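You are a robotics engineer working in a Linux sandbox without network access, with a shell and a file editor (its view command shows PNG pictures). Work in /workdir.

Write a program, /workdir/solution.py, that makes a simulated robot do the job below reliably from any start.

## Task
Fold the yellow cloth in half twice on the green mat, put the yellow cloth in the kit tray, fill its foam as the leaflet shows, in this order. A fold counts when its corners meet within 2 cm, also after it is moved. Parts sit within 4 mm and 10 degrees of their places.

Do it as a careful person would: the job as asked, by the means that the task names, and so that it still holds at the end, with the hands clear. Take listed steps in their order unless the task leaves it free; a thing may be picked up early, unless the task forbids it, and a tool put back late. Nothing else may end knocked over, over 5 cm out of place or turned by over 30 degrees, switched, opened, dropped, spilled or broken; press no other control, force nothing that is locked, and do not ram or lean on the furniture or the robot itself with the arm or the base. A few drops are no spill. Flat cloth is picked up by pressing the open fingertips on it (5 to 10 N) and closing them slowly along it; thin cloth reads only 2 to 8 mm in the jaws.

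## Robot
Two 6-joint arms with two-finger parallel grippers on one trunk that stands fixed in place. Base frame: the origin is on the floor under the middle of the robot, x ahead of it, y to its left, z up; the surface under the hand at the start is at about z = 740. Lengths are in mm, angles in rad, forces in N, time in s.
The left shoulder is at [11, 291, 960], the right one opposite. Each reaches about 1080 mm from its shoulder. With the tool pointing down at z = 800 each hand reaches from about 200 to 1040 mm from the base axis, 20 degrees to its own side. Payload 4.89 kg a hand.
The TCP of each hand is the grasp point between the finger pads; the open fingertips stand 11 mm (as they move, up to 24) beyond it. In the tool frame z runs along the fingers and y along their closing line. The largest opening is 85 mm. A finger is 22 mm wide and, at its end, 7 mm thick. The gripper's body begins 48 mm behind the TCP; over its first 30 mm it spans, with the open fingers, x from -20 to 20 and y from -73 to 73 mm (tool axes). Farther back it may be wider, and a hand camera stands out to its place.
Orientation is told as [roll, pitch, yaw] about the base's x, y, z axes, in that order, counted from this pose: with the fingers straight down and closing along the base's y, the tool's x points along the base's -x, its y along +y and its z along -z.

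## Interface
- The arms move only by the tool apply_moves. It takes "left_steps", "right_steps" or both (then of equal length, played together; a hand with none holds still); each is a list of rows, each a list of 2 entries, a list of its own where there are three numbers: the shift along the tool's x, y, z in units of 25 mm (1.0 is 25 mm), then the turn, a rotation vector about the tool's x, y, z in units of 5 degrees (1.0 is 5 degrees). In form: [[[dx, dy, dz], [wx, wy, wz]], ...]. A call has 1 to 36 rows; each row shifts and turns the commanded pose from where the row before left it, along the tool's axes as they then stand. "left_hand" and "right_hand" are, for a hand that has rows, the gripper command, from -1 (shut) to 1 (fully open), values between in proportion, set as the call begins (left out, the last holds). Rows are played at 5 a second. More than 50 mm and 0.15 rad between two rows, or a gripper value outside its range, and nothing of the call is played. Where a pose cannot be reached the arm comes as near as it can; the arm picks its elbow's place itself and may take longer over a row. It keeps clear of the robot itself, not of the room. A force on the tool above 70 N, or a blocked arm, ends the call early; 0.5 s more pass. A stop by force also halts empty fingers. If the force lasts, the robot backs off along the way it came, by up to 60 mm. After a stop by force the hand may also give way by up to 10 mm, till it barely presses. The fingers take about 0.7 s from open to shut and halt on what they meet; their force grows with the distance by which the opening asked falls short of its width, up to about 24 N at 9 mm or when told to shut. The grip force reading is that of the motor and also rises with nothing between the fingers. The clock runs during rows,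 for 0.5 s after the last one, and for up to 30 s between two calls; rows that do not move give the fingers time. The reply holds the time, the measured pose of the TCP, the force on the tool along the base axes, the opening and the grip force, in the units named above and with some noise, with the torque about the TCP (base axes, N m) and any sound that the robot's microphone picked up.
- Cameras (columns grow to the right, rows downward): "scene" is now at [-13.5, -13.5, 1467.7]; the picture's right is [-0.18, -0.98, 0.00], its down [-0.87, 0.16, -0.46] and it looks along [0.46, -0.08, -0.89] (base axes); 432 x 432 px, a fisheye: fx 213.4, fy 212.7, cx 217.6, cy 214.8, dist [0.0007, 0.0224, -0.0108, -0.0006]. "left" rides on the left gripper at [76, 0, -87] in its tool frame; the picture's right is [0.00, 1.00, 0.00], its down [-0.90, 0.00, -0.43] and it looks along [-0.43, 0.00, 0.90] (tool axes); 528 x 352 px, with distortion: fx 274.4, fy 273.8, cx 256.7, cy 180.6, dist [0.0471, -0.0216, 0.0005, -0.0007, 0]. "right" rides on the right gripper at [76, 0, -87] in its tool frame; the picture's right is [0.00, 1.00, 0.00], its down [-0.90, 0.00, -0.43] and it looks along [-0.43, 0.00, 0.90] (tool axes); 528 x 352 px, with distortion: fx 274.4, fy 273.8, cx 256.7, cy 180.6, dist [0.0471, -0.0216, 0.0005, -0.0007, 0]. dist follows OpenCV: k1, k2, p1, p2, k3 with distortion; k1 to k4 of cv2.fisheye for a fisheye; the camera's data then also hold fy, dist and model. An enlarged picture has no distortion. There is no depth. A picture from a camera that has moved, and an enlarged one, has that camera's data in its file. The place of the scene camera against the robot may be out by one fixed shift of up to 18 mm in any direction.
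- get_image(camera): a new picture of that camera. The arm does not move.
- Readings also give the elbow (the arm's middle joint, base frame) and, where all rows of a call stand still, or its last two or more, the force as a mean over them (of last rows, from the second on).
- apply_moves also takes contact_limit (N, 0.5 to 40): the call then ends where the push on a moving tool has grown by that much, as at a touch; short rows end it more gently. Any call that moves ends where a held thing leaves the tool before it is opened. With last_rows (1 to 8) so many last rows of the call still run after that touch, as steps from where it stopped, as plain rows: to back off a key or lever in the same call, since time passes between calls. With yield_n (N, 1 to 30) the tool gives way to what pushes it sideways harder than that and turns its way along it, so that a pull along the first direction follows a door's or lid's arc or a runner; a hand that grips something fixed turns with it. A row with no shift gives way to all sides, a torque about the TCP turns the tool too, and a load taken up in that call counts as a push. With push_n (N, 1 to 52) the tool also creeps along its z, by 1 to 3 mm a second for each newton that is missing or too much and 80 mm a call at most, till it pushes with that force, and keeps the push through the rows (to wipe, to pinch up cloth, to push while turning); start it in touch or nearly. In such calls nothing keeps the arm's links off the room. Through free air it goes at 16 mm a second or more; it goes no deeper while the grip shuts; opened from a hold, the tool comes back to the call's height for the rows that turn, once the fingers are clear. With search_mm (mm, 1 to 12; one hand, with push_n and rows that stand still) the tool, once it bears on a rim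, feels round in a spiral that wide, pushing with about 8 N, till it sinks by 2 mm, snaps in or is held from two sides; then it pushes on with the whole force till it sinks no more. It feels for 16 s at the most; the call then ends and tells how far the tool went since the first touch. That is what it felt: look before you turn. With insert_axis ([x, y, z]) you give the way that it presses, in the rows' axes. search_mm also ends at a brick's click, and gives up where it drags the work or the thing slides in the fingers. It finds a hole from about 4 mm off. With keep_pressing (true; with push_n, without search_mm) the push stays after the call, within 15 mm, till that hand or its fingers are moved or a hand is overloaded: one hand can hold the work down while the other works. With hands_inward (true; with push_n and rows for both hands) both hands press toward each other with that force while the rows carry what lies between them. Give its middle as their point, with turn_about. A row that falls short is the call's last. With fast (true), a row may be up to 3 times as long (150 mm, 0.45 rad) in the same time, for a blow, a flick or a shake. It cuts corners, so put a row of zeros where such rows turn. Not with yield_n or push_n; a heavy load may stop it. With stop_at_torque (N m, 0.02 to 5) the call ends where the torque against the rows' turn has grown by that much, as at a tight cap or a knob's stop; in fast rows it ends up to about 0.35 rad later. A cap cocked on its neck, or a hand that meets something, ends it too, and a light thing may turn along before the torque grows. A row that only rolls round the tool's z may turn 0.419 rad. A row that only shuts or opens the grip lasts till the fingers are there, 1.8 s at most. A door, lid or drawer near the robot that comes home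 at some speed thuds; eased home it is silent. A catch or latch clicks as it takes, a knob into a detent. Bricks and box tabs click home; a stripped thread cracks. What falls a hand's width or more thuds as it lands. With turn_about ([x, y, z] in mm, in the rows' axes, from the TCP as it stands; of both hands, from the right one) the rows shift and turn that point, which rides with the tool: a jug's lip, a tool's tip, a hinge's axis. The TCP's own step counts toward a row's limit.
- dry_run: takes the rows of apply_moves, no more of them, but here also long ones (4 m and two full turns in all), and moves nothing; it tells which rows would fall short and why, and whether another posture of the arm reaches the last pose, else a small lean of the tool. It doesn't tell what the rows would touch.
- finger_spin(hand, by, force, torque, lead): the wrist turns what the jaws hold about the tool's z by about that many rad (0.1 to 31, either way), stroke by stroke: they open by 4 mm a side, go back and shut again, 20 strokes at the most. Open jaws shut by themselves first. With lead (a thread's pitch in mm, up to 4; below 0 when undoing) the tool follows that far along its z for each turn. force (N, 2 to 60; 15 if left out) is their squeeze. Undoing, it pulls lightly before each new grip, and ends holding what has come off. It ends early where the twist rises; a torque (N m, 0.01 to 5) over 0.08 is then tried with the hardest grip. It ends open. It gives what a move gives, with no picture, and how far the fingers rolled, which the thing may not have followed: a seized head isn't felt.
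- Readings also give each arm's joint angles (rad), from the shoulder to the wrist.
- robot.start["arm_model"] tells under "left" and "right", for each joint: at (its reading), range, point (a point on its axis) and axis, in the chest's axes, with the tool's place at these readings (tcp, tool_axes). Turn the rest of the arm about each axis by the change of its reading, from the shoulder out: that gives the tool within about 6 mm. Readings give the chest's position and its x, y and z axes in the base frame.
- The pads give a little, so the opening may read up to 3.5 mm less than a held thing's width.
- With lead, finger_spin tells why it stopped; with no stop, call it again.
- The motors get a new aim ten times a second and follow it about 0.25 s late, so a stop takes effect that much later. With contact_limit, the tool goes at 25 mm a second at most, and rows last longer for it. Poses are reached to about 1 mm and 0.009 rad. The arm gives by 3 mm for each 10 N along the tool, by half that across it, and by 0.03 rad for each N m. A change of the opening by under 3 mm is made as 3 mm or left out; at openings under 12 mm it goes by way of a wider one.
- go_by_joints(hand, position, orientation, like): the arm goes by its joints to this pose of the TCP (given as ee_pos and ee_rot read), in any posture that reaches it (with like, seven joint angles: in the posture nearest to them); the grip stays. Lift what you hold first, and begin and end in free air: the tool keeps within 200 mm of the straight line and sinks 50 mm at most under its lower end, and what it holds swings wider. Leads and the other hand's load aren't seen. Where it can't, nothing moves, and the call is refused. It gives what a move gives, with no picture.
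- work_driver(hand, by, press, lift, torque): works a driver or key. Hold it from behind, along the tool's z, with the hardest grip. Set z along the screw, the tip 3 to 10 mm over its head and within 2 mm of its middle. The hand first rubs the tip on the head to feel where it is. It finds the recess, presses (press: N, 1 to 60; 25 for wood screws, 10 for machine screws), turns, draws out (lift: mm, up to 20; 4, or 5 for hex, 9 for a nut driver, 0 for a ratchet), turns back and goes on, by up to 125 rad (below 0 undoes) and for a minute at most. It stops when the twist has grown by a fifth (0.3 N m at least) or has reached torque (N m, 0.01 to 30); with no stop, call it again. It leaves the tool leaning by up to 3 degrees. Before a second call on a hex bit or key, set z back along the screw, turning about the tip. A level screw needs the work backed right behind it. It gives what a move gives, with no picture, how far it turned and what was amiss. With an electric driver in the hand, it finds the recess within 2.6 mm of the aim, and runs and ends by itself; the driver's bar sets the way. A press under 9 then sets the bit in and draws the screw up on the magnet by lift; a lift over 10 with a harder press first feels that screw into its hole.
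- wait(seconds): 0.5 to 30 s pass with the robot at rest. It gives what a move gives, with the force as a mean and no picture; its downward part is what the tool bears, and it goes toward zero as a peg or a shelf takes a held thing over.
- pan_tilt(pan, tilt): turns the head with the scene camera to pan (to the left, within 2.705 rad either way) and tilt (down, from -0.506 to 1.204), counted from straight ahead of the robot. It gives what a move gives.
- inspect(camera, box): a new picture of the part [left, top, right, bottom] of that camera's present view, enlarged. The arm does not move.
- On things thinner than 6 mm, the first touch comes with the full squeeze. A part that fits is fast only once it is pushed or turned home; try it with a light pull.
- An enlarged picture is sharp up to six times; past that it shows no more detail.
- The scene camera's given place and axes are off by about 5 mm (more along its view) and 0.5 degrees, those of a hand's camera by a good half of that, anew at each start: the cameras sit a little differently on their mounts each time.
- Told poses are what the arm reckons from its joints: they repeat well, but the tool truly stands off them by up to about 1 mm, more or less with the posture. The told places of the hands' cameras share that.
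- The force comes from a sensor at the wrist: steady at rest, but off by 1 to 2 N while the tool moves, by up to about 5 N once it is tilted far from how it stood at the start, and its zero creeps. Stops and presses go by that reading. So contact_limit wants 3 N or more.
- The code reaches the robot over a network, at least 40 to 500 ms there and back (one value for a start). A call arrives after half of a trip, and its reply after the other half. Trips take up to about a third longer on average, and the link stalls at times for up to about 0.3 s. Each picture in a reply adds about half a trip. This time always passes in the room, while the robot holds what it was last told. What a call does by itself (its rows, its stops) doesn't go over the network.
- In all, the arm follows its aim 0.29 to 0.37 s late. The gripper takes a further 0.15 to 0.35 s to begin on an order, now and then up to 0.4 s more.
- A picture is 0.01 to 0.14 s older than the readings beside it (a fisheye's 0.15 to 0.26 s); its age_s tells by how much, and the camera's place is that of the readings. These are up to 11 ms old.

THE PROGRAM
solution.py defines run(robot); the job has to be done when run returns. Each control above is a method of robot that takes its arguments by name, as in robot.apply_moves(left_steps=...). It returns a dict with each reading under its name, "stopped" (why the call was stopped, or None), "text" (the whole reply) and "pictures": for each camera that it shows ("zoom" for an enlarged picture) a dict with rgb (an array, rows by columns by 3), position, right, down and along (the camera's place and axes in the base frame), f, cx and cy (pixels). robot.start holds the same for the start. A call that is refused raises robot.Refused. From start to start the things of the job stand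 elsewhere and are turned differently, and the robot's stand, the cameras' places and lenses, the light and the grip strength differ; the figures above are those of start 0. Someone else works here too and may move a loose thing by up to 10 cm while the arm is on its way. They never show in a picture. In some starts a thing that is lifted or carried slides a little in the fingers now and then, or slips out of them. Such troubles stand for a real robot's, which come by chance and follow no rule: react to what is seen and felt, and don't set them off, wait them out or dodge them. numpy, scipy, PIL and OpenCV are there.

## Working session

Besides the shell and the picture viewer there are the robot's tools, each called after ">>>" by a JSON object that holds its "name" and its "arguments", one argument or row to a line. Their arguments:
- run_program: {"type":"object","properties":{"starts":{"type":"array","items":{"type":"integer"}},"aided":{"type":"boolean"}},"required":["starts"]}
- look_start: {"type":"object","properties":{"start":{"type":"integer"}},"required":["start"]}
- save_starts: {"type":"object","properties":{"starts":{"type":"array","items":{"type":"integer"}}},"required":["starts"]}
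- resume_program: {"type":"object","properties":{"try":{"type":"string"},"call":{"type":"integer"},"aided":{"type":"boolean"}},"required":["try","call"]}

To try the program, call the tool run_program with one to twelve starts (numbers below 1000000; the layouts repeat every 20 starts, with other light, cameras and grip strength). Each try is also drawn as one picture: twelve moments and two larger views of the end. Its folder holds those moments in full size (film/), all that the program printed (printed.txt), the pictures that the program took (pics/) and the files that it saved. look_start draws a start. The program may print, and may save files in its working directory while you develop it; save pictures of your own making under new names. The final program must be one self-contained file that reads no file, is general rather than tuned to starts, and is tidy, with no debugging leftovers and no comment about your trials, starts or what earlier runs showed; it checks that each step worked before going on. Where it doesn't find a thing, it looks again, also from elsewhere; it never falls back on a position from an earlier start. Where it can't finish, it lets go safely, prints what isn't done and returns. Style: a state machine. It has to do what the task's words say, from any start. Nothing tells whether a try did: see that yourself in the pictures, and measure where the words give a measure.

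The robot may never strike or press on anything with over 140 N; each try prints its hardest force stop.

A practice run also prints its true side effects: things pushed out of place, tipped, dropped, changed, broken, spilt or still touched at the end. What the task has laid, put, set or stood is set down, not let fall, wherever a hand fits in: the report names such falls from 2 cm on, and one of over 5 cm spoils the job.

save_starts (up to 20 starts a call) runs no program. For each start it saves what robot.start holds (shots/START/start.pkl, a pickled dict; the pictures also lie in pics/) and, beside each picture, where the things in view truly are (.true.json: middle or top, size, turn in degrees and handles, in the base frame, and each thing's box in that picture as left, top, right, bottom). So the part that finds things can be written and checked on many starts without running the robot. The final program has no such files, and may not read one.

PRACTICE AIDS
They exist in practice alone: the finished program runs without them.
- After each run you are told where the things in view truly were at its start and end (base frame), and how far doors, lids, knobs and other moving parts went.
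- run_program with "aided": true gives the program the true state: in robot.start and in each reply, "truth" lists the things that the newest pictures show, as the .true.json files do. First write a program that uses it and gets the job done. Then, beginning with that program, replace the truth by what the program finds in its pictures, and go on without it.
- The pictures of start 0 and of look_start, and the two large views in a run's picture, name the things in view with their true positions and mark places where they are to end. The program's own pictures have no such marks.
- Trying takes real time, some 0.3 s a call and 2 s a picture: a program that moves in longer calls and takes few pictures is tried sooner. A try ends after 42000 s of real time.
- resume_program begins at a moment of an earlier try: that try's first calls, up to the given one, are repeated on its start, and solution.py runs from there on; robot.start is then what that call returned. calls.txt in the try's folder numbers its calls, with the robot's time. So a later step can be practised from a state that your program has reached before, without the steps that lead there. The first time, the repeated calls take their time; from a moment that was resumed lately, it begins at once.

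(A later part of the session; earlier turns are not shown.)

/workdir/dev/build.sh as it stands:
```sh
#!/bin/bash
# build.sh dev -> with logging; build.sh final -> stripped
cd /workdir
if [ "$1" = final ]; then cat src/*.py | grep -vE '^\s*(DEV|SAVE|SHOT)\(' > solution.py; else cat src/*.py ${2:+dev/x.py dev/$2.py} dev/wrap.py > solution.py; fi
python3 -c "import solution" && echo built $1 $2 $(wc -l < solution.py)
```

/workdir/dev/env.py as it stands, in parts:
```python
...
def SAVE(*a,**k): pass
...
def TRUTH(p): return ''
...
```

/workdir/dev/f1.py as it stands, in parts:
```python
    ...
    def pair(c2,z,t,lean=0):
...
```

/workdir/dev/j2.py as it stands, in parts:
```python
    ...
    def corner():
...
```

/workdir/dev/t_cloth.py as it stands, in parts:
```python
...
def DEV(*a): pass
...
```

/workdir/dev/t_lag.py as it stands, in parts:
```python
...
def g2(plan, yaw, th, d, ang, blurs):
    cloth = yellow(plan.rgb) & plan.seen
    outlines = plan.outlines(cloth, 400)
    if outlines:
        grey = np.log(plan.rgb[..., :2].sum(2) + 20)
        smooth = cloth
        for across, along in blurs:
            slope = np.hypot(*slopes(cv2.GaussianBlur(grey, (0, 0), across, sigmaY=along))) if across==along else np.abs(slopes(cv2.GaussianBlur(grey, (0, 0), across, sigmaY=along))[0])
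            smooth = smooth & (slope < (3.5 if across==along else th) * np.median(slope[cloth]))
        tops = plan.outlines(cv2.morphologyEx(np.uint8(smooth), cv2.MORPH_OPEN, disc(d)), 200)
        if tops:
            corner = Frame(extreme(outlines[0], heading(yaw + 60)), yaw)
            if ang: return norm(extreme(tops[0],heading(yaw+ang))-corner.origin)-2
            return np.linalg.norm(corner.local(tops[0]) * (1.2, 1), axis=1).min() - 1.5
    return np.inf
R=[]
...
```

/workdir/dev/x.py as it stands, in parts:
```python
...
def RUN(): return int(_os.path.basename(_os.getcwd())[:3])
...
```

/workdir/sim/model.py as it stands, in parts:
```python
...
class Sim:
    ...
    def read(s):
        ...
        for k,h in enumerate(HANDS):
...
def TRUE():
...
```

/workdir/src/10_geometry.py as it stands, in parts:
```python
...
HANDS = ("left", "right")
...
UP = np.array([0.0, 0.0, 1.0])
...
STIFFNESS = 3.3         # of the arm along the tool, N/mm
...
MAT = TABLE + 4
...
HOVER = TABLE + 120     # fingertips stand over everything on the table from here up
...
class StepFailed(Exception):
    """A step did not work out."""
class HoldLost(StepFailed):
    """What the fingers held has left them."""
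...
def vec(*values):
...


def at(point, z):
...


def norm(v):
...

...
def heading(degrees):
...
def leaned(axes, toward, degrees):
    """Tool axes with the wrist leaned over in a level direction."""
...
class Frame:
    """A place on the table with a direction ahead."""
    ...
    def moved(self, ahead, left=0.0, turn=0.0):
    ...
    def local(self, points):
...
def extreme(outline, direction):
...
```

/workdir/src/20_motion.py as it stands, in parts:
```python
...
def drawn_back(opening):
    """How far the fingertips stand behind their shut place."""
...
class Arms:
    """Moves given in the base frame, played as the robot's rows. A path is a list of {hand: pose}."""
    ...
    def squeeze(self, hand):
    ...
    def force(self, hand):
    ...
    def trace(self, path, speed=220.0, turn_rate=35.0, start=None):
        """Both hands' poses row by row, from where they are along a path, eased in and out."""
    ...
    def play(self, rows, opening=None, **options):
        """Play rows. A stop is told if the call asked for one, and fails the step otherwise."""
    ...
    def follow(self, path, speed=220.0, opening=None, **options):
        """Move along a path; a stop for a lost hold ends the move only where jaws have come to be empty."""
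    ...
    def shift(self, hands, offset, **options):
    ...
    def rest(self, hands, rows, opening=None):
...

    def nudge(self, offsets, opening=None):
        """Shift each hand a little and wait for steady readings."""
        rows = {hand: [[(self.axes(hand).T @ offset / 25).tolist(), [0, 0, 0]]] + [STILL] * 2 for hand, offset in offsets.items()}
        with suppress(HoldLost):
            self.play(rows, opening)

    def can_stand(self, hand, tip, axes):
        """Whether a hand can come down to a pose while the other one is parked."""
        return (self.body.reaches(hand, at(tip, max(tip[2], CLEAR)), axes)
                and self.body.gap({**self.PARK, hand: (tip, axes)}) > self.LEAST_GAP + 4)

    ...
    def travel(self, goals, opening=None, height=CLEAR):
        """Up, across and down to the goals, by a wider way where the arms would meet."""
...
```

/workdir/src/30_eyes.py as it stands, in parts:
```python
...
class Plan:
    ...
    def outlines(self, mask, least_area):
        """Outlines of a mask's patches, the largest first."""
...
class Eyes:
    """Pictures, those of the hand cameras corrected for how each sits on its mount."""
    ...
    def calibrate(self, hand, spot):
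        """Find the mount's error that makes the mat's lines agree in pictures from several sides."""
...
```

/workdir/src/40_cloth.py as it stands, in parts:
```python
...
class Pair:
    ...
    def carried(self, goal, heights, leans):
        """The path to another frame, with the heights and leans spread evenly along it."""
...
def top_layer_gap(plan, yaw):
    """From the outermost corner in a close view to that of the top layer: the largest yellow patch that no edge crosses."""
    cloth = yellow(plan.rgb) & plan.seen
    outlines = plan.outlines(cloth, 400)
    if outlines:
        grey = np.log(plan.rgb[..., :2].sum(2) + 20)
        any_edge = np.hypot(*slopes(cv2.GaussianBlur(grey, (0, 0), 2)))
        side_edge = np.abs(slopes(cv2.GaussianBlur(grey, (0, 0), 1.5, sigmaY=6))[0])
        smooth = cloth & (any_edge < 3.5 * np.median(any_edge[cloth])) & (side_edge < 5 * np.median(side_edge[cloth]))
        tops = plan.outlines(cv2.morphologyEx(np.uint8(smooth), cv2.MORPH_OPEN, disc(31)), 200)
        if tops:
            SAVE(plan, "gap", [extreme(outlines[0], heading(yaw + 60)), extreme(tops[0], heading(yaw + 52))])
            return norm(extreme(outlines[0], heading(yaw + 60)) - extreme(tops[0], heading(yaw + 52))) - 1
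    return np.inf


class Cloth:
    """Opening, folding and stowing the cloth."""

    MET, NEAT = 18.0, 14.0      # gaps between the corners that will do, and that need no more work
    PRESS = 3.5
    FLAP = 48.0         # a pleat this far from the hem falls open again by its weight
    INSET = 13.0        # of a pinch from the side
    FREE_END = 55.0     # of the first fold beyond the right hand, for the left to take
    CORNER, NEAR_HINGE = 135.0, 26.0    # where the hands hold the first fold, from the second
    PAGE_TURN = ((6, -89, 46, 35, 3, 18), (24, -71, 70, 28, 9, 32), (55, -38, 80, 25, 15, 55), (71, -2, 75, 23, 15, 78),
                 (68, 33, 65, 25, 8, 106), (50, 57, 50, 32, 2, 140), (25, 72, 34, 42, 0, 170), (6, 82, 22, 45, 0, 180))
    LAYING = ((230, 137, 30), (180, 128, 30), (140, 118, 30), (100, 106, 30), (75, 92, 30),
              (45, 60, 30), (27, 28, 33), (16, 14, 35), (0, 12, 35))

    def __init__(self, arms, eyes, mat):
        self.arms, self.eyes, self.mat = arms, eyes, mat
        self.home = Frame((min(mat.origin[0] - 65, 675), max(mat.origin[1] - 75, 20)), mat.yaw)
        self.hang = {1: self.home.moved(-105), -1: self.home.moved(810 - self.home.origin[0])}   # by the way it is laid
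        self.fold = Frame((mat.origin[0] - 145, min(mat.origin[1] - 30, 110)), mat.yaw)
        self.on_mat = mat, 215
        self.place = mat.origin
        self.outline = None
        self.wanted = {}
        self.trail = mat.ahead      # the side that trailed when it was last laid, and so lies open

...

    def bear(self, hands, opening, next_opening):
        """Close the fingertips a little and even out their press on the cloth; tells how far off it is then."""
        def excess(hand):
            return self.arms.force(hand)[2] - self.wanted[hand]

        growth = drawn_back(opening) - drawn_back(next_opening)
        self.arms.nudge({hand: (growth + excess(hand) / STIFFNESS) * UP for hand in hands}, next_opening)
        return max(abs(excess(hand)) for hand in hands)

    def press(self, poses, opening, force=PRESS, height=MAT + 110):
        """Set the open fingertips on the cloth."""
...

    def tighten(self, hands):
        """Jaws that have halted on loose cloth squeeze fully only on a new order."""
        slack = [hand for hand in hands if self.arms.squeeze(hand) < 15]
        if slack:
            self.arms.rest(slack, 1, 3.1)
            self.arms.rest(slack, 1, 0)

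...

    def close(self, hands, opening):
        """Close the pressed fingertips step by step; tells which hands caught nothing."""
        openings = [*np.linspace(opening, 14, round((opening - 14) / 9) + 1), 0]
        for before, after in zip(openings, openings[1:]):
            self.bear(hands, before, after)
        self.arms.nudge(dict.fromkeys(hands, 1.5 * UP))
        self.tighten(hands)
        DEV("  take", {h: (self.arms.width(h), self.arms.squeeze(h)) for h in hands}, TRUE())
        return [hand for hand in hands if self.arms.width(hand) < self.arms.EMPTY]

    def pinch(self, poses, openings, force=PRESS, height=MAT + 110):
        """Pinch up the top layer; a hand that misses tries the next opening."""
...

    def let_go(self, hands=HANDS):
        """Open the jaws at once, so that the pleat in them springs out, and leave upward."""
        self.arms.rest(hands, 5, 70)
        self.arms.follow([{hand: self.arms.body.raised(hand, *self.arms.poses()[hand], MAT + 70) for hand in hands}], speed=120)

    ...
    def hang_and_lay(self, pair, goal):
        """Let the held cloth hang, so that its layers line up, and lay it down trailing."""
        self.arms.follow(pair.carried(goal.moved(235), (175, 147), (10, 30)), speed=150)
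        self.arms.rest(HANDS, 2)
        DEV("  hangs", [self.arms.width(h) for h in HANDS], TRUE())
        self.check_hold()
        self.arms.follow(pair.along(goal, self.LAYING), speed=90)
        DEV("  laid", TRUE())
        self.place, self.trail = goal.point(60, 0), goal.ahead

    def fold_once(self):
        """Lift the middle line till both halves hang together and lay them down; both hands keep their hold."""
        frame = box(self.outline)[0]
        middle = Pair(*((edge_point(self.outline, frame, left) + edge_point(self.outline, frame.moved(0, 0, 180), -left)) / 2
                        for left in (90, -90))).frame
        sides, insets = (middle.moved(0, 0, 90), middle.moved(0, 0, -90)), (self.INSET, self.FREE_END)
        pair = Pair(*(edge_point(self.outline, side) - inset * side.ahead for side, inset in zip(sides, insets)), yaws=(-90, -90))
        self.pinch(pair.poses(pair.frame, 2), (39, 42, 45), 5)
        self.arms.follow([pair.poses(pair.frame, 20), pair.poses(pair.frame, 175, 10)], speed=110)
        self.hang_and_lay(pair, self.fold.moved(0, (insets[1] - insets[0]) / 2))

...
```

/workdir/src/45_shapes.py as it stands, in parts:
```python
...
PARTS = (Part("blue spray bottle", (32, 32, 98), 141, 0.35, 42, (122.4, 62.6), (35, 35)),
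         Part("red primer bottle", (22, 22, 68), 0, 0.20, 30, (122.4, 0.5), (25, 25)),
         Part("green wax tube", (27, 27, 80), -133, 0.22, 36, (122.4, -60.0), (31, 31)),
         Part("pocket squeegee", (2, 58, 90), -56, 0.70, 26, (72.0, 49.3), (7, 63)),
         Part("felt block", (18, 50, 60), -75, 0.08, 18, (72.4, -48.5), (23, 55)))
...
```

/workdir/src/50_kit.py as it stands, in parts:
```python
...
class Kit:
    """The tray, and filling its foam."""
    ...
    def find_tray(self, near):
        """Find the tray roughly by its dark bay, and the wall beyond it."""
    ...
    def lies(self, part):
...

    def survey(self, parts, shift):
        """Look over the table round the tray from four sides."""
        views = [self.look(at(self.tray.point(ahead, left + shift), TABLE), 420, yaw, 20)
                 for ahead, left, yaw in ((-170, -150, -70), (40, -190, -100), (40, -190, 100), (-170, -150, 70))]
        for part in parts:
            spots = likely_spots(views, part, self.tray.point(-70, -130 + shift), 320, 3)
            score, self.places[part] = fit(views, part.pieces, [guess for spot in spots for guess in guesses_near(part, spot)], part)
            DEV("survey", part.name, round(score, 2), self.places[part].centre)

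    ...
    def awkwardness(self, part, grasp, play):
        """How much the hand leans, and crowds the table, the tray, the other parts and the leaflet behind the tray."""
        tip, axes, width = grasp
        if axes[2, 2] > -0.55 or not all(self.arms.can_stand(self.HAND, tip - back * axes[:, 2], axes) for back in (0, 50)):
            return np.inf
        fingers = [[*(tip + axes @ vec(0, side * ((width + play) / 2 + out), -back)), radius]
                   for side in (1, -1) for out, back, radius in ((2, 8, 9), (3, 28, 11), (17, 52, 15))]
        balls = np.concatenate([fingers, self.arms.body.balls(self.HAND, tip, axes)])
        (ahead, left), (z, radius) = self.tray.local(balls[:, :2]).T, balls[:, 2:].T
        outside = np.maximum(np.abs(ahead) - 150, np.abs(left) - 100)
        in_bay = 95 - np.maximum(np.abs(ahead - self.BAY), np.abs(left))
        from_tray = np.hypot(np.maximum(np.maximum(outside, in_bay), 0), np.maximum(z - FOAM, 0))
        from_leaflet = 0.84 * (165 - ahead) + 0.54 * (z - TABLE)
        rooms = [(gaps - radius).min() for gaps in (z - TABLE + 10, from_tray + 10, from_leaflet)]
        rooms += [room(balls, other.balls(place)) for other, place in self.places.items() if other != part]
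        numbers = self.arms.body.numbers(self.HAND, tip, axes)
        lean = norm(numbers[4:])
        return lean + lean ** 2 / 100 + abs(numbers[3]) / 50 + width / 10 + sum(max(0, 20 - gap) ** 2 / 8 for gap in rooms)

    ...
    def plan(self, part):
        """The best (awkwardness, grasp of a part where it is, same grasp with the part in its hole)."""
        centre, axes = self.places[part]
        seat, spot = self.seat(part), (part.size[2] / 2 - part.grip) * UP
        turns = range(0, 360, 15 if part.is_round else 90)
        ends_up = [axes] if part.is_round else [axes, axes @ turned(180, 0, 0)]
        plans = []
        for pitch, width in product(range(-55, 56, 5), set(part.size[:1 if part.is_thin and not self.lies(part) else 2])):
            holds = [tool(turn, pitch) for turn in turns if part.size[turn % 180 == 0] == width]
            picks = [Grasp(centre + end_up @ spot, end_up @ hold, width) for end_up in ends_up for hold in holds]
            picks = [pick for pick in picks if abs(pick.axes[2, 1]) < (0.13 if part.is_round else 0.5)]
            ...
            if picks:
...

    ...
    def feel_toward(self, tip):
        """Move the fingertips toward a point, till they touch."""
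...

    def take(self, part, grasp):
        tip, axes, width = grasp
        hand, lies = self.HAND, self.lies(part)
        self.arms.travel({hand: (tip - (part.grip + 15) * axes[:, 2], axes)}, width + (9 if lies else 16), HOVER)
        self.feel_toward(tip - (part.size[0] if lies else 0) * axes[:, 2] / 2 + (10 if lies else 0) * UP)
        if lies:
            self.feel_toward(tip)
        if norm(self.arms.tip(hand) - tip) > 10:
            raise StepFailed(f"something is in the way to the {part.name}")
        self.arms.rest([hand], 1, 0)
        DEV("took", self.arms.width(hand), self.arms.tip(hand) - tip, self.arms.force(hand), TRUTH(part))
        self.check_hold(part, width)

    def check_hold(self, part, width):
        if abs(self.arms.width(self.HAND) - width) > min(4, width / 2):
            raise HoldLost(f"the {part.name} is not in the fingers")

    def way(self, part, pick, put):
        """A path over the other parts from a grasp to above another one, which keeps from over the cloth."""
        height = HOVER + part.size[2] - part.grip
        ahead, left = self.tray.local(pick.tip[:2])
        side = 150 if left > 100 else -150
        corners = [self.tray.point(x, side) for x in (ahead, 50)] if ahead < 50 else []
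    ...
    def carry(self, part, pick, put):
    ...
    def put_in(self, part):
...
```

```bash
cd /workdir && python3 - <<'E'
p='src/20_motion.py'; s=open(p).read()
a=s.index("    def nudge"); b=s.index("    def can_stand")
s=s[:a]+'''    def nudge(self, offsets, opening=None, shares=(1, 0, 0)):
        """Shift each hand a little, row by row, and wait for steady readings."""
        rows = {hand: [[(share * self.axes(hand).T @ offset / 25).tolist(), [0, 0, 0]] for share in shares]
                for hand, offset in offsets.items()}
        with suppress(HoldLost):
            self.play(rows, opening)

    def bear(self, wanted, opening, next_opening):
        """Close fingertips a little and even out their press to the forces wanted; tells how far off it is then."""
        def excess(hand):
            return self.force(hand)[2] - wanted[hand]

        growth = drawn_back(opening) - drawn_back(next_opening)
        self.nudge({hand: (growth + excess(hand) / STIFFNESS) * UP for hand in wanted}, next_opening)
        return max(abs(excess(hand)) for hand in wanted)

'''+s[b:]
open(p,'w').write(s)

p='src/40_cloth.py'; s=open(p).read()
a=s.index("    def bear"); b=s.index("    def tighten")
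s=s[:a]+'''    def press(self, poses, opening, force):
        """Set the open fingertips on the cloth; tells the force readings that go with that press."""
        self.arms.travel({hand: (tip + 30 * UP, axes) for hand, (tip, axes) in poses.items()}, opening, MAT + 110)
        self.arms.rest(poses, 2)
        wanted = {hand: self.arms.force(hand)[2] + force for hand in poses}
        self.arms.follow([{hand: (tip - drawn_back(opening) * UP, axes) for hand, (tip, axes) in poses.items()}], speed=100)
        if not any(self.arms.bear(wanted, opening, opening) < max(1, 0.3 * count) for count in range(14)):
            raise StepFailed("the fingertips do not rest on the cloth")
        DEV("  pressed", {h: round(self.arms.tip(h)[2] - MAT + drawn_back(opening), 1) for h in poses})
        return wanted

'''+s[b:]
a=s.index("    def close"); b=s.index("    def let_go")
s=s[:a]+'''    def pinch(self, poses, openings, force=3.5):
        """Pinch up the top layer, closing the pressed fingertips step by step; a hand that misses tries the next opening."""
        for opening in openings:
            wanted = self.press(poses, opening, force)
            steps = [*np.linspace(opening, 14, round((opening - 14) / 9) + 1), 0]
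            for before, after in zip(steps, steps[1:]):
                self.arms.bear(wanted, before, after)
            self.arms.nudge(dict.fromkeys(poses, 1.5 * UP))
            self.tighten(poses)
            DEV("  take", {h: (self.arms.width(h), self.arms.squeeze(h)) for h in poses}, TRUE())
            poses = {hand: pose for hand, pose in poses.items() if self.arms.width(hand) < self.arms.EMPTY}
            if not poses:
                return
        raise StepFailed("the fingers did not catch the cloth")

'''+s[b:]
s=s.replace("    PRESS = 3.5\n","").replace("        self.wanted = {}\n","")
s=s.replace('''        """Let the held cloth hang, so that its layers line up, and lay it down trailing."""
        self.arms.follow(pair.carried(goal.moved(235), (175, 147), (10, 30)), speed=150)
''','''        """Let the held cloth hang and swing, so that its layers line up, and lay it down trailing."""
        self.arms.nudge(dict.fromkeys(HANDS, at(20 * pair.frame.ahead, 0)), shares=self.SWING)
        self.arms.follow(pair.carried(goal.moved(235), (175, 147), (10, 30)), speed=150)
''')
s=s.replace("    LAYING = ","    SWING = (1, 0, -2, 2, 0, -2, 2, 0, -2, 1, 0, 0, 0, 0, 0)\n    LAYING = ")
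s=s.replace("for left in (90, -90))).frame\n","for left in (90, -90))).frame.moved(0, 0, self.SKEW)\n")
s=s.replace("    FREE_END = ","    SKEW = -1.0         # of the first fold, to give the outer layer room round the second\n    FREE_END = ")
s=s.replace('''            SAVE(plan, "gap", [extreme(outlines[0], heading(yaw + 60)), extreme(tops[0], heading(yaw + 52))])
            return norm(extreme(outlines[0], heading(yaw + 60)) - extreme(tops[0], heading(yaw + 52))) - 1
''','''            corner = Frame(extreme(outlines[0], heading(yaw + 60)), yaw)
            SAVE(plan, "gap", [corner.origin, *tops[0][::40]])
            return np.linalg.norm(corner.local(tops[0]) * (1.2, 1), axis=1).min() - 1.5
''').replace("to that of the top layer:","to the top layer:")
s=s.replace("MET, NEAT = 18.0, 14.0 ","MET, NEAT = 18.0, 14.5 ")
open(p,'w').write(s)

p='src/50_kit.py'; s=open(p).read()
s=s.replace("if axes[2, 2] > -0.55 or not","if axes[2, 2] > (0 if part.is_thin else -0.55) or not")
s=s.replace('''        for pitch, width in product(range(-55, 56, 5), set(part.size[:1 if part.is_thin and not self.lies(part) else 2])):
''','''        pitches, widths = range(-55, 56, 5), set(part.size[:1 if part.is_thin else 2])
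        if self.lies_flat(part):
            pitches, widths = (-80, 80), part.size[1:2]
        for pitch, width in product(pitches, widths):
''')
s=s.replace('''    def survey(self, parts''','''    def lies_flat(self, part):
        """Whether only the very fingertips can take a part, by its edges."""
        return part.is_thin and self.lies(part)

    def survey(self, parts''')
a=s.index("    def take"); b=s.index("    def way")
s=s[:a]+'''    def take(self, part, grasp):
        tip, axes, width = grasp
        hand, opening = self.HAND, width + (9 if self.lies(part) else 16)
        self.arms.travel({hand: (tip - (part.grip + 15) * axes[:, 2], axes)}, opening, HOVER)
        light_touch = {hand: self.arms.force(hand)[2] + 3}
        if self.lies(part):
            self.feel_toward(tip - part.size[0] / 2 * axes[:, 2] + 10 * UP)
        self.feel_toward(tip - 9 * self.lies_flat(part) * UP)
        if norm(self.arms.tip(hand) - tip) > 11:
            raise StepFailed(f"something is in the way to the {part.name}")
        if self.lies_flat(part):
            for next_opening in (opening, opening, width):
                self.arms.bear(light_touch, opening, next_opening)
        self.arms.rest([hand], 1, 0)
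        DEV("took", self.arms.width(hand), self.arms.tip(hand) - tip, self.arms.force(hand), TRUTH(part))
        self.check_hold(part, width)

    def check_hold(self, part, width):
        if not max(width - 4, self.arms.EMPTY) < self.arms.width(self.HAND) < width + 4:
            raise HoldLost(f"the {part.name} is not in the fingers")

'''+s[b:]
open(p,'w').write(s)
E
cat > dev/p2.py <<'E'
def run(robot):
    a=Arms(robot); e=Eyes(robot,a); k=Kit(a,e); s=int(_os.getcwd().split('start')[-1])
    m=e.survey(mat_green,40000); e.calibrate('right',m+vec(-100,-150))
    k.find_tray(Frame(m,0))
    drops=DROPS(s); carry=k.carry; rnd=np.random.default_rng(s+RUN()*0)
    def dropping(part,pick,put):
        if part in drops:
            drops.remove(part); path=k.way(part,pick,put); a.shift(['right'],30*UP,speed=60); tr=a.trace(path)
            n=int(rnd.uniform(.08,.6)*len(tr))+1
            a.follow([{'right':t['right']} for t in tr[1:n+1]])
            with suppress(HoldLost): a.follow([{'right':(a.tip('right')+vec(10,0,0),leaned(a.axes('right'),heading(rnd.uniform(0,180)),12))}])
            a.rest(['right'],5,70); raise HoldLost('dropped')
        carry(part,pick,put)
    k.carry=dropping
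    for p in WHICH:
        for _ in range(5):
            try: k.put_in(p); break
            except StepFailed as x: DEV('FAIL',x)
    a.travel(a.PARK)
WHICH=PARTS[3:4]
def DROPS(s): return {PARTS[3]}
E
dev/build.sh dev p2; python3 dev/t_cloth.py | head -5; grep -h "left the tool\|not in the fingers" runs/1[0-5]*/res.txt | grep -c .; for f in $(grep -l "^[0-9]* took" runs/*/res.txt); do grep -B2 "FAIL.*\(left the tool\|not in the fingers\|slipped\)" $f | grep took | cut -c1-16 | sed "s|^|$f |"; done
```

```text
built dev p2 1643
675 80
  place [-90.  60.]
  place [-80. -60.]
675 180
  place [-90.  45.]
11
runs/101_start23/res.txt 180 took 30.8 [1
runs/101_start23/res.txt 195 took 0.0 [1.
runs/153_start1/res.txt 518 took 3.1 [-1
runs/153_start3/res.txt 361 took 49.9 [0
runs/153_start7/res.txt 247 took 30.4 [-
```

```bash
cd /workdir && ls && wc -l src/* && cat dev/build.sh && cat dev/p2.py
```

```text
MUJOCO_LOG.TXT
data
dev
keep
pics
runs
shots
sim
solution.py
src
start0
view
  127 src/10_geometry.py
  221 src/20_motion.py
  199 src/30_eyes.py
  476 src/40_cloth.py
  158 src/45_shapes.py
  255 src/50_kit.py
  109 src/60_job.py
 1545 total
#!/bin/bash
# build.sh dev -> with logging; build.sh final -> stripped
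cd /workdir
if [ "$1" = final ]; then cat src/*.py | grep -vE '^\s*(DEV|SAVE|SHOT)\(' > solution.py; else cat src/*.py ${2:+dev/x.py dev/$2.py} dev/wrap.py > solution.py; fi
python3 -c "import solution" && echo built $1 $2 $(wc -l < solution.py)
def run(robot):
    a=Arms(robot); e=Eyes(robot,a); k=Kit(a,e); s=int(_os.getcwd().split('start')[-1])
    m=e.survey(mat_green,40000); e.calibrate('right',m+vec(-100,-150))
    k.find_tray(Frame(m,0))
    drops=DROPS(s); carry=k.carry; rnd=np.random.default_rng(s+RUN()*0)
    def dropping(part,pick,put):
        if part in drops:
            drops.remove(part); path=k.way(part,pick,put); a.shift(['right'],30*UP,speed=60); tr=a.trace(path)
            n=int(rnd.uniform(.08,.6)*len(tr))+1
            a.follow([{'right':t['right']} for t in tr[1:n+1]])
            with suppress(HoldLost): a.follow([{'right':(a.tip('right')+vec(10,0,0),leaned(a.axes('right'),heading(rnd.uniform(0,180)),12))}])
            a.rest(['right'],5,70); raise HoldLost('dropped')
        carry(part,pick,put)
    k.carry=dropping
    for p in WHICH:
        for _ in range(5):
            try: k.put_in(p); break
            except StepFailed as x: DEV('FAIL',x)
    a.travel(a.PARK)
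WHICH=PARTS[3:4]
def DROPS(s): return {PARTS[3]}
```

```bash
cd /workdir && cat src/50_kit.py src/60_job.py
```

```text
# --------------------------------------------------------------------- kit

Grasp = namedtuple("Grasp", "tip axes width")


class Kit:
    """The tray, and filling its foam."""

    HAND = "right"
    BAY = -50.0         # the middle of the cloth's bay, from the tray's
    FOAM_BLOCK = 97.0
    DETOUR = 200.0      # the awkwardness of moving a part twice

    def __init__(self, arms, eyes):
        self.arms, self.eyes = arms, eyes
        self.tray = None
        self.white = None       # the table's colour in the hand's pictures
        self.places = {}        # where each part was last seen
        self.seated = []
        self.tried = []         # the tool's axes in grasps of the present part that came to nothing

    @property
    def bay(self):
        return self.tray.moved(self.BAY)

    def look(self, point, distance, yaw=0.0, slant=0.0):
        return View(self.eyes.look(self.HAND, point, distance, yaw, slant), self.white)

    def find_tray(self, near):
        """Find the tray roughly by its dark bay, and the wall beyond it."""
        bay = self.eyes.survey(tray_dark, 20000, near.origin)
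        plan = Plan(self.eyes.look(self.HAND, at(bay - (0, 90), TABLE), 430), bay, 500, TABLE, 2.0)
        strip = np.median(chroma(plan.rgb)[200:300], 0)
        self.white = np.median(strip[90:180], 0)
        self.arms.body.wall = plan.origin[1] + plan.step * max(np.flatnonzero(
            np.linalg.norm(strip[:130] - self.white, axis=1) > 0.12), default=0) - 10
        outlines = plan.outlines(tray_dark(plan.rgb) & plan.seen, 20000)
        if not outlines:
            raise StepFailed("the tray is not in sight")
        frame = box(min(outlines, key=lambda outline: norm(centroid(outline) - bay)), near.yaw)[0]
        self.tray = frame.moved(-self.BAY)
        DEV("rough tray", bay, self.tray.origin, self.tray.yaw, self.arms.body.wall)

    def measure_tray(self):
        """Fit the outlines of the foam and its holes; tells the view."""
        pieces = [(prism(part.hole, 0) + at(part.seat, 0), False) for part in PARTS if part not in self.seated]
        pieces += [(prism((101, 196), 0) + (self.FOAM_BLOCK, 0, 0), False), (prism((300, 200), 0), False)]
        for distance, shifts, turns in ((250, (-8, 8), (0,)), (400, range(-96, 97, 16), (-10, 0, 10)), (250, (-8, 8), (0,))):
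            view = self.look(at(self.tray.point(80, 0), FOAM), distance, 0, 25)
            guesses = [(Place(at(self.tray.point(x, y), FOAM), turned(0, 0, self.tray.yaw + turn)), (8, 8, 0, 0, 0, 4))
                       for x, y, turn in product(shifts, shifts, turns)]
            score, place = fit([view], pieces, guesses)
            DEV("tray", round(score, 2), place.centre, bearing(place.axes[:, 0]))
            if score > 0.3:
                self.tray = Frame(place.centre[:2], bearing(place.axes[:, 0]))
                if len(turns) == 1:
                    return view
        raise StepFailed("the tray's foam is not in sight")

    def seat(self, part):
        return Place(at(self.tray.point(*part.seat), MAT + part.size[2] / 2), turned(0, 0, self.tray.yaw))

    def shows_seated(self, view, part):
        seat = self.seat(part)
        shoulder = seat.centre + seat.axes @ vec(-part.size[0] / 2, 0, 0.22 * part.size[2] if part.is_round else part.size[2] / 2 - 8)
        DEV("check", part.name, round(view.blobs(part, shoulder[None, None])[0].item(), 2), TRUTH(part))
        return view.blobs(part, shoulder[None, None])[0].item() > 0.25

    def lies(self, part):
        return self.places[part].axes[2, 2] < 0.7

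    def lies_flat(self, part):
        """Whether only the very fingertips can take a part, by its edges."""
        return part.is_thin and self.lies(part)

    def survey(self, parts, shift):
        """Look over the table round the tray from four sides."""
        views = [self.look(at(self.tray.point(ahead, left + shift), TABLE), 420, yaw, 20)
                 for ahead, left, yaw in ((-170, -150, -70), (40, -190, -100), (40, -190, 100), (-170, -150, 70))]
        for part in parts:
            spots = likely_spots(views, part, self.tray.point(-70, -130 + shift), 320, 3)
            score, self.places[part] = fit(views, part.pieces, [guess for spot in spots for guess in guesses_near(part, spot)], part)
            DEV("survey", part.name, round(score, 2), self.places[part].centre)

    def find(self, part):
        """Look closely at a part where it was last seen, and search for it if it is not there."""
        for shift in (None, 0, 130, 300):
            if shift is not None:
                self.survey([other for other in PARTS if other == part or not (shift or other in self.seated)], shift)
            if part in self.places:
                aim = self.places[part].centre
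                views = [self.look(aim, 240, yaw, 28) for yaw in (-85, 0, 85)]
                spots = likely_spots(views, part, aim, 110, 2)
                score, place = fit(views, part.pieces, [guess for spot in spots for guess in guesses_near(part, spot)], part)
                DEV("find", part.name, round(score, 2), place.centre, place.axes[:, 2].round(2).tolist(), TRUTH(part))
                if score > (0.6 if part.is_thin else 0.41):
                    self.places[part] = place
                    return
        raise StepFailed(f"the {part.name} is not in sight")

    def awkwardness(self, part, grasp, play):
        """How much the hand leans, and crowds the table, the tray, the other parts and the leaflet behind the tray."""
        tip, axes, width = grasp
        if axes[2, 2] > (0 if part.is_thin else -0.55) or not all(self.arms.can_stand(self.HAND, tip - back * axes[:, 2], axes) for back in (0, 50)):
            return np.inf
        fingers = [[*(tip + axes @ vec(0, side * ((width + play) / 2 + out), -back)), radius]
                   for side in (1, -1) for out, back, radius in ((2, 8, 9), (3, 28, 11), (17, 52, 15))]
        balls = np.concatenate([fingers, self.arms.body.balls(self.HAND, tip, axes)])
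        (ahead, left), (z, radius) = self.tray.local(balls[:, :2]).T, balls[:, 2:].T
        outside = np.maximum(np.abs(ahead) - 150, np.abs(left) - 100)
        in_bay = 95 - np.maximum(np.abs(ahead - self.BAY), np.abs(left))
        from_tray = np.hypot(np.maximum(np.maximum(outside, in_bay), 0), np.maximum(z - FOAM, 0))
        from_leaflet = 0.84 * (165 - ahead) + 0.54 * (z - TABLE)
        rooms = [(gaps - radius).min() for gaps in (z - TABLE + 10, from_tray + 10, from_leaflet)]
        rooms += [room(balls, other.balls(place)) for other, place in self.places.items() if other != part]
        numbers = self.arms.body.numbers(self.HAND, tip, axes)
        lean = norm(numbers[4:])
        return lean + lean ** 2 / 100 + abs(numbers[3]) / 50 + width / 10 + sum(max(0, 20 - gap) ** 2 / 8 for gap in rooms)

    def staleness(self, pick):
        return 30 * sum(norm(pick.axes - axes) < 0.4 for axes in self.tried)

    def plan(self, part):
        """The best (awkwardness, grasp of a part where it is, same grasp with the part in its hole)."""
        centre, axes = self.places[part]
        seat, spot = self.seat(part), (part.size[2] / 2 - part.grip) * UP
        turns = range(0, 360, 15 if part.is_round else 90)
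        ends_up = [axes] if part.is_round else [axes, axes @ turned(180, 0, 0)]
        plans = []
        pitches, widths = range(-55, 56, 5), set(part.size[:1 if part.is_thin else 2])
        if self.lies_flat(part):
            pitches, widths = (-80, 80), part.size[1:2]
        for pitch, width in product(pitches, widths):
            holds = [tool(turn, pitch) for turn in turns if part.size[turn % 180 == 0] == width]
            picks = [Grasp(centre + end_up @ spot, end_up @ hold, width) for end_up in ends_up for hold in holds]
            picks = [pick for pick in picks if abs(pick.axes[2, 1]) < (0.13 if part.is_round else 0.5)]
            puts = [Grasp(seat.centre + spot, seat.axes @ hold, width) for hold in holds]
            if picks:
                costs = ([self.awkwardness(part, pick, 16) + self.staleness(pick) for pick in picks],
                         [self.awkwardness(part, put, 8) for put in puts])
                plans.append((sum(map(min, costs)), picks[np.argmin(costs[0])], puts[np.argmin(costs[1])]))
        return min(plans, key=lambda plan: plan[0], default=(np.inf, None, None))

    def plan_aside(self, part):
        """The same for laying a fallen part on the mat, with its top toward the robot."""
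        centre, axes = self.places[part]
        yaw, width = bearing(axes[:, 2]), part.size[int(abs(axes[2, 1]) < 0.7)]
        place = at(self.tray.point(50, 240), MAT + sum(part.size[:2]) / 2 - width / 2)
        plans = []
        for turn, pitch in product((0, 180), range(-40, 41, 5)):
            pick, put = Grasp(centre - width / 8 * UP, tool(yaw + turn, pitch), width), Grasp(place - width / 8 * UP, tool(200 + turn, pitch), width)
            plans.append((self.awkwardness(part, pick, 16) + self.awkwardness(part, put, 16) + self.staleness(pick) + self.DETOUR, pick, put))
        return min(plans, key=lambda plan: plan[0])

    def feel_toward(self, tip):
        """Move the fingertips toward a point, till they touch."""
        self.arms.follow([{self.HAND: (tip, self.arms.axes(self.HAND))}], speed=25, contact_limit=4)

    def take(self, part, grasp):
        tip, axes, width = grasp
        hand, opening = self.HAND, width + (9 if self.lies(part) else 16)
        self.arms.travel({hand: (tip - (part.grip + 15) * axes[:, 2], axes)}, opening, HOVER)
        light_touch = {hand: self.arms.force(hand)[2] + 3}
        if self.lies(part):
            self.feel_toward(tip - part.size[0] / 2 * axes[:, 2] + 10 * UP)
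        self.feel_toward(tip - 9 * self.lies_flat(part) * UP)
        if norm(self.arms.tip(hand) - tip) > 11:
            raise StepFailed(f"something is in the way to the {part.name}")
        if self.lies_flat(part):
            for next_opening in (opening, opening, width):
                self.arms.bear(light_touch, opening, next_opening)
        self.arms.rest([hand], 1, 0)
        DEV("took", self.arms.width(hand), self.arms.tip(hand) - tip, self.arms.force(hand), TRUTH(part))
        self.check_hold(part, width)

    def check_hold(self, part, width):
        if not max(width - 4, self.arms.EMPTY) < self.arms.width(self.HAND) < width + 4:
            raise HoldLost(f"the {part.name} is not in the fingers")

    def way(self, part, pick, put):
        """A path over the other parts from a grasp to above another one, which keeps from over the cloth."""
        height = HOVER + part.size[2] - part.grip
        ahead, left = self.tray.local(pick.tip[:2])
        side = 150 if left > 100 else -150
        corners = [self.tray.point(x, side) for x in (ahead, 50)] if ahead < 50 else []
        points = [at(point, height) for point in (pick.tip, *corners, put.tip, put.tip)]
        for turn_after in range(len(points) - 1):
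            poses = [(point, put.axes if index > turn_after else pick.axes) for index, point in enumerate(points)]
            path = [{self.HAND: pose} for pose in (*poses, (put.tip + 50 * UP, put.axes))]
            if self.arms.can_follow(path, {**self.arms.PARK, self.HAND: pick[:2]}):
                return path
        raise StepFailed(f"the arm has no room to carry the {part.name}")

    def carry(self, part, pick, put):
        path = self.way(part, pick, put)
        self.arms.shift([self.HAND], 30 * UP, speed=60)
        self.arms.follow(path)
        self.check_hold(part, pick.width)

    def insert(self, tip):
        """Lower the held part into its hole, feeling round if it comes down on the rim; tells whether it went in."""
        hand = self.HAND
        across = self.arms.axes(hand)[:, 1]
        for x, y in ((0, 0), (2.5, 0), (-2.5, 0), (0, 2), (0, -2), (5, 0), (-5, 0), (7.5, 0), (-7.5, 0)):
            goal = tip + x * np.cross(across, UP) + y * across
            if x or y:
                self.arms.follow([{hand: (at(point, self.arms.tip(hand)[2] + 5), self.arms.axes(hand))}
                                  for point in (self.arms.tip(hand), goal)], speed=30)
            self.feel_toward(goal - 3 * UP)
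            DEV("down", x, y, self.arms.tip(hand) - tip)
            if self.arms.tip(hand)[2] - tip[2] < FOAM - MAT - 9:
                return True
        return False

    def let_go(self):
        hand = self.HAND
        self.arms.rest([hand], 1, np.clip(self.arms.width(hand) + 9, 13, FULL_OPEN))
        tip, axes = self.arms.tip(hand) - 50 * self.arms.axes(hand)[:, 2], self.arms.axes(hand)
        self.arms.follow([{hand: (point, axes)} for point in (tip, at(tip, max(tip[2], HOVER)))], speed=120)

    def move(self, part, pick, put):
        """Take a part from one grasp to another; one that does not go down there is put back."""
        DEV("move", [self.arms.body.numbers(self.HAND, *g[:2]).round() for g in (pick, put)], pick.width)
        self.tried.append(pick.axes)
        self.way(part, pick, put)
        try:
            self.take(part, pick)
            short = self.arms.tip(self.HAND) - pick.tip
            pick, put = pick._replace(tip=pick.tip + short), put._replace(tip=put.tip + put.axes @ pick.axes.T @ short)
            self.carry(part, pick, put)
            if not self.insert(put.tip):
                self.carry(part, put, pick)
                self.feel_toward(pick.tip)
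        finally:
            self.let_go()

    def put_in(self, part):
        self.measure_tray()
        self.find(part)
        if self.lies(part) and self.plan_aside(part)[0] < self.plan(part)[0]:
            _, pick, put = self.plan_aside(part)
            self.move(part, pick, put)
            self.places[part] = self.places[part]._replace(centre=put.tip)
            self.find(part)
        awkwardness, pick, put = self.plan(part)
        if awkwardness == np.inf:
            raise StepFailed(f"the hand cannot get at the {part.name}")
        self.move(part, pick, put)
        if not self.shows_seated(self.measure_tray(), part):
            raise StepFailed(f"the {part.name} is not in its hole")
        self.places[part] = self.seat(part)
        self.seated.append(part)
        self.tried.clear()


# ----------------------------------------------------------- state machine

State = namedtuple("State", "next on_failure visits result")

# Each state is a method of Job. It fails by raising, and may name another next state.
STATES = {
    "survey": State("inspect", "survey", 3, "finding the mat and the tray"),
    "release": State("inspect", "release", 12, None),
    "inspect": State("shake_out", "release", 30, None),
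    "shake_out": State("smooth", "release", 22, None),
    "smooth": State("inspect", "release", 22, "opening the cloth"),
    "fold_once": State("fold_twice", "release", 6, "the first fold"),
    "fold_twice": State("stow", "release", 6, "the second fold"),
    "stow": State("fill", "release", 4, "putting the cloth in the tray"),
    "fill": State("check", "fill", 16, "filling the foam"),
    "check": State(None, "check", 4, "the last check"),
}


class Job:
    def __init__(self, robot):
        self.arms = Arms(robot)
        self.eyes = Eyes(robot, self.arms)
        self.kit = Kit(self.arms, self.eyes)
        self.cloth = None

    def survey(self):
        mat = self.eyes.find_mat(self.eyes.survey(mat_green, 40000))
        self.eyes.calibrate("left", mat.point(-90, -50))
        self.eyes.calibrate("right", mat.point(-100, -150))
        self.cloth = Cloth(self.arms, self.eyes, self.eyes.find_mat(mat.origin))
        DEV("mat", self.cloth.mat.origin, self.cloth.mat.yaw)
        self.kit.find_tray(mat)

    def release(self):
        self.cloth.set_down()

    def inspect(self):
        self.cloth.fetch()
        if self.cloth.lies_open():
            return "fold_once"

    def shake_out(self):
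        self.cloth.shake_out()

    def smooth(self):
        self.cloth.smooth()

    def fold_once(self):
        self.cloth.fold_once()

    def fold_twice(self):
        self.cloth.fold_twice()
        self.cloth.square_up()
        self.cloth.leave()
        self.cloth.even_out(self.cloth.on_mat)

    def stow(self):
        self.kit.measure_tray()
        self.cloth.stow(self.kit.bay)
        self.kit.measure_tray()
        self.cloth.even_out((self.kit.bay, 106))

    def fill(self):
        for part in PARTS:
            if part not in self.kit.seated:
                self.kit.put_in(part)

    def check(self):
        view = self.kit.measure_tray()
        self.kit.seated = [part for part in PARTS if self.kit.shows_seated(view, part)]
        if len(self.kit.seated) < len(PARTS):
            return "fill"
        self.cloth.place = self.kit.bay.origin
        self.cloth.even_out((self.kit.bay, 106))

    def withdraw(self):
        """Put down what the hands hold and take them clear."""
        if self.cloth:
            self.cloth.set_down()
        self.arms.travel(self.arms.PARK, FULL_OPEN)

    def report(self, state):
        names = list(STATES)
        for name in names[names.index(state):]:
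            if STATES[name].result:
                print("Not done:", STATES[name].result)
        for part in PARTS:
            if part not in self.kit.seated:
                print("Not in the foam:", part.name)


def run(robot):
    job, state, visits = Job(robot), "survey", Counter()
    while state and visits[state] < STATES[state].visits:
        visits[state] += 1
        DEV("STATE", state, TRUE())
        try:
            state = getattr(job, state)() or STATES[state].next
        except (StepFailed, robot.Refused) as trouble:
            print(f"{state}: {trouble}")
            DEV("FAIL", state, trouble)
            state = STATES[state].on_failure
    with suppress(StepFailed, robot.Refused):
        job.withdraw()
    if state:
        job.report(state)
    else:
        print("The kit is packed.")
```

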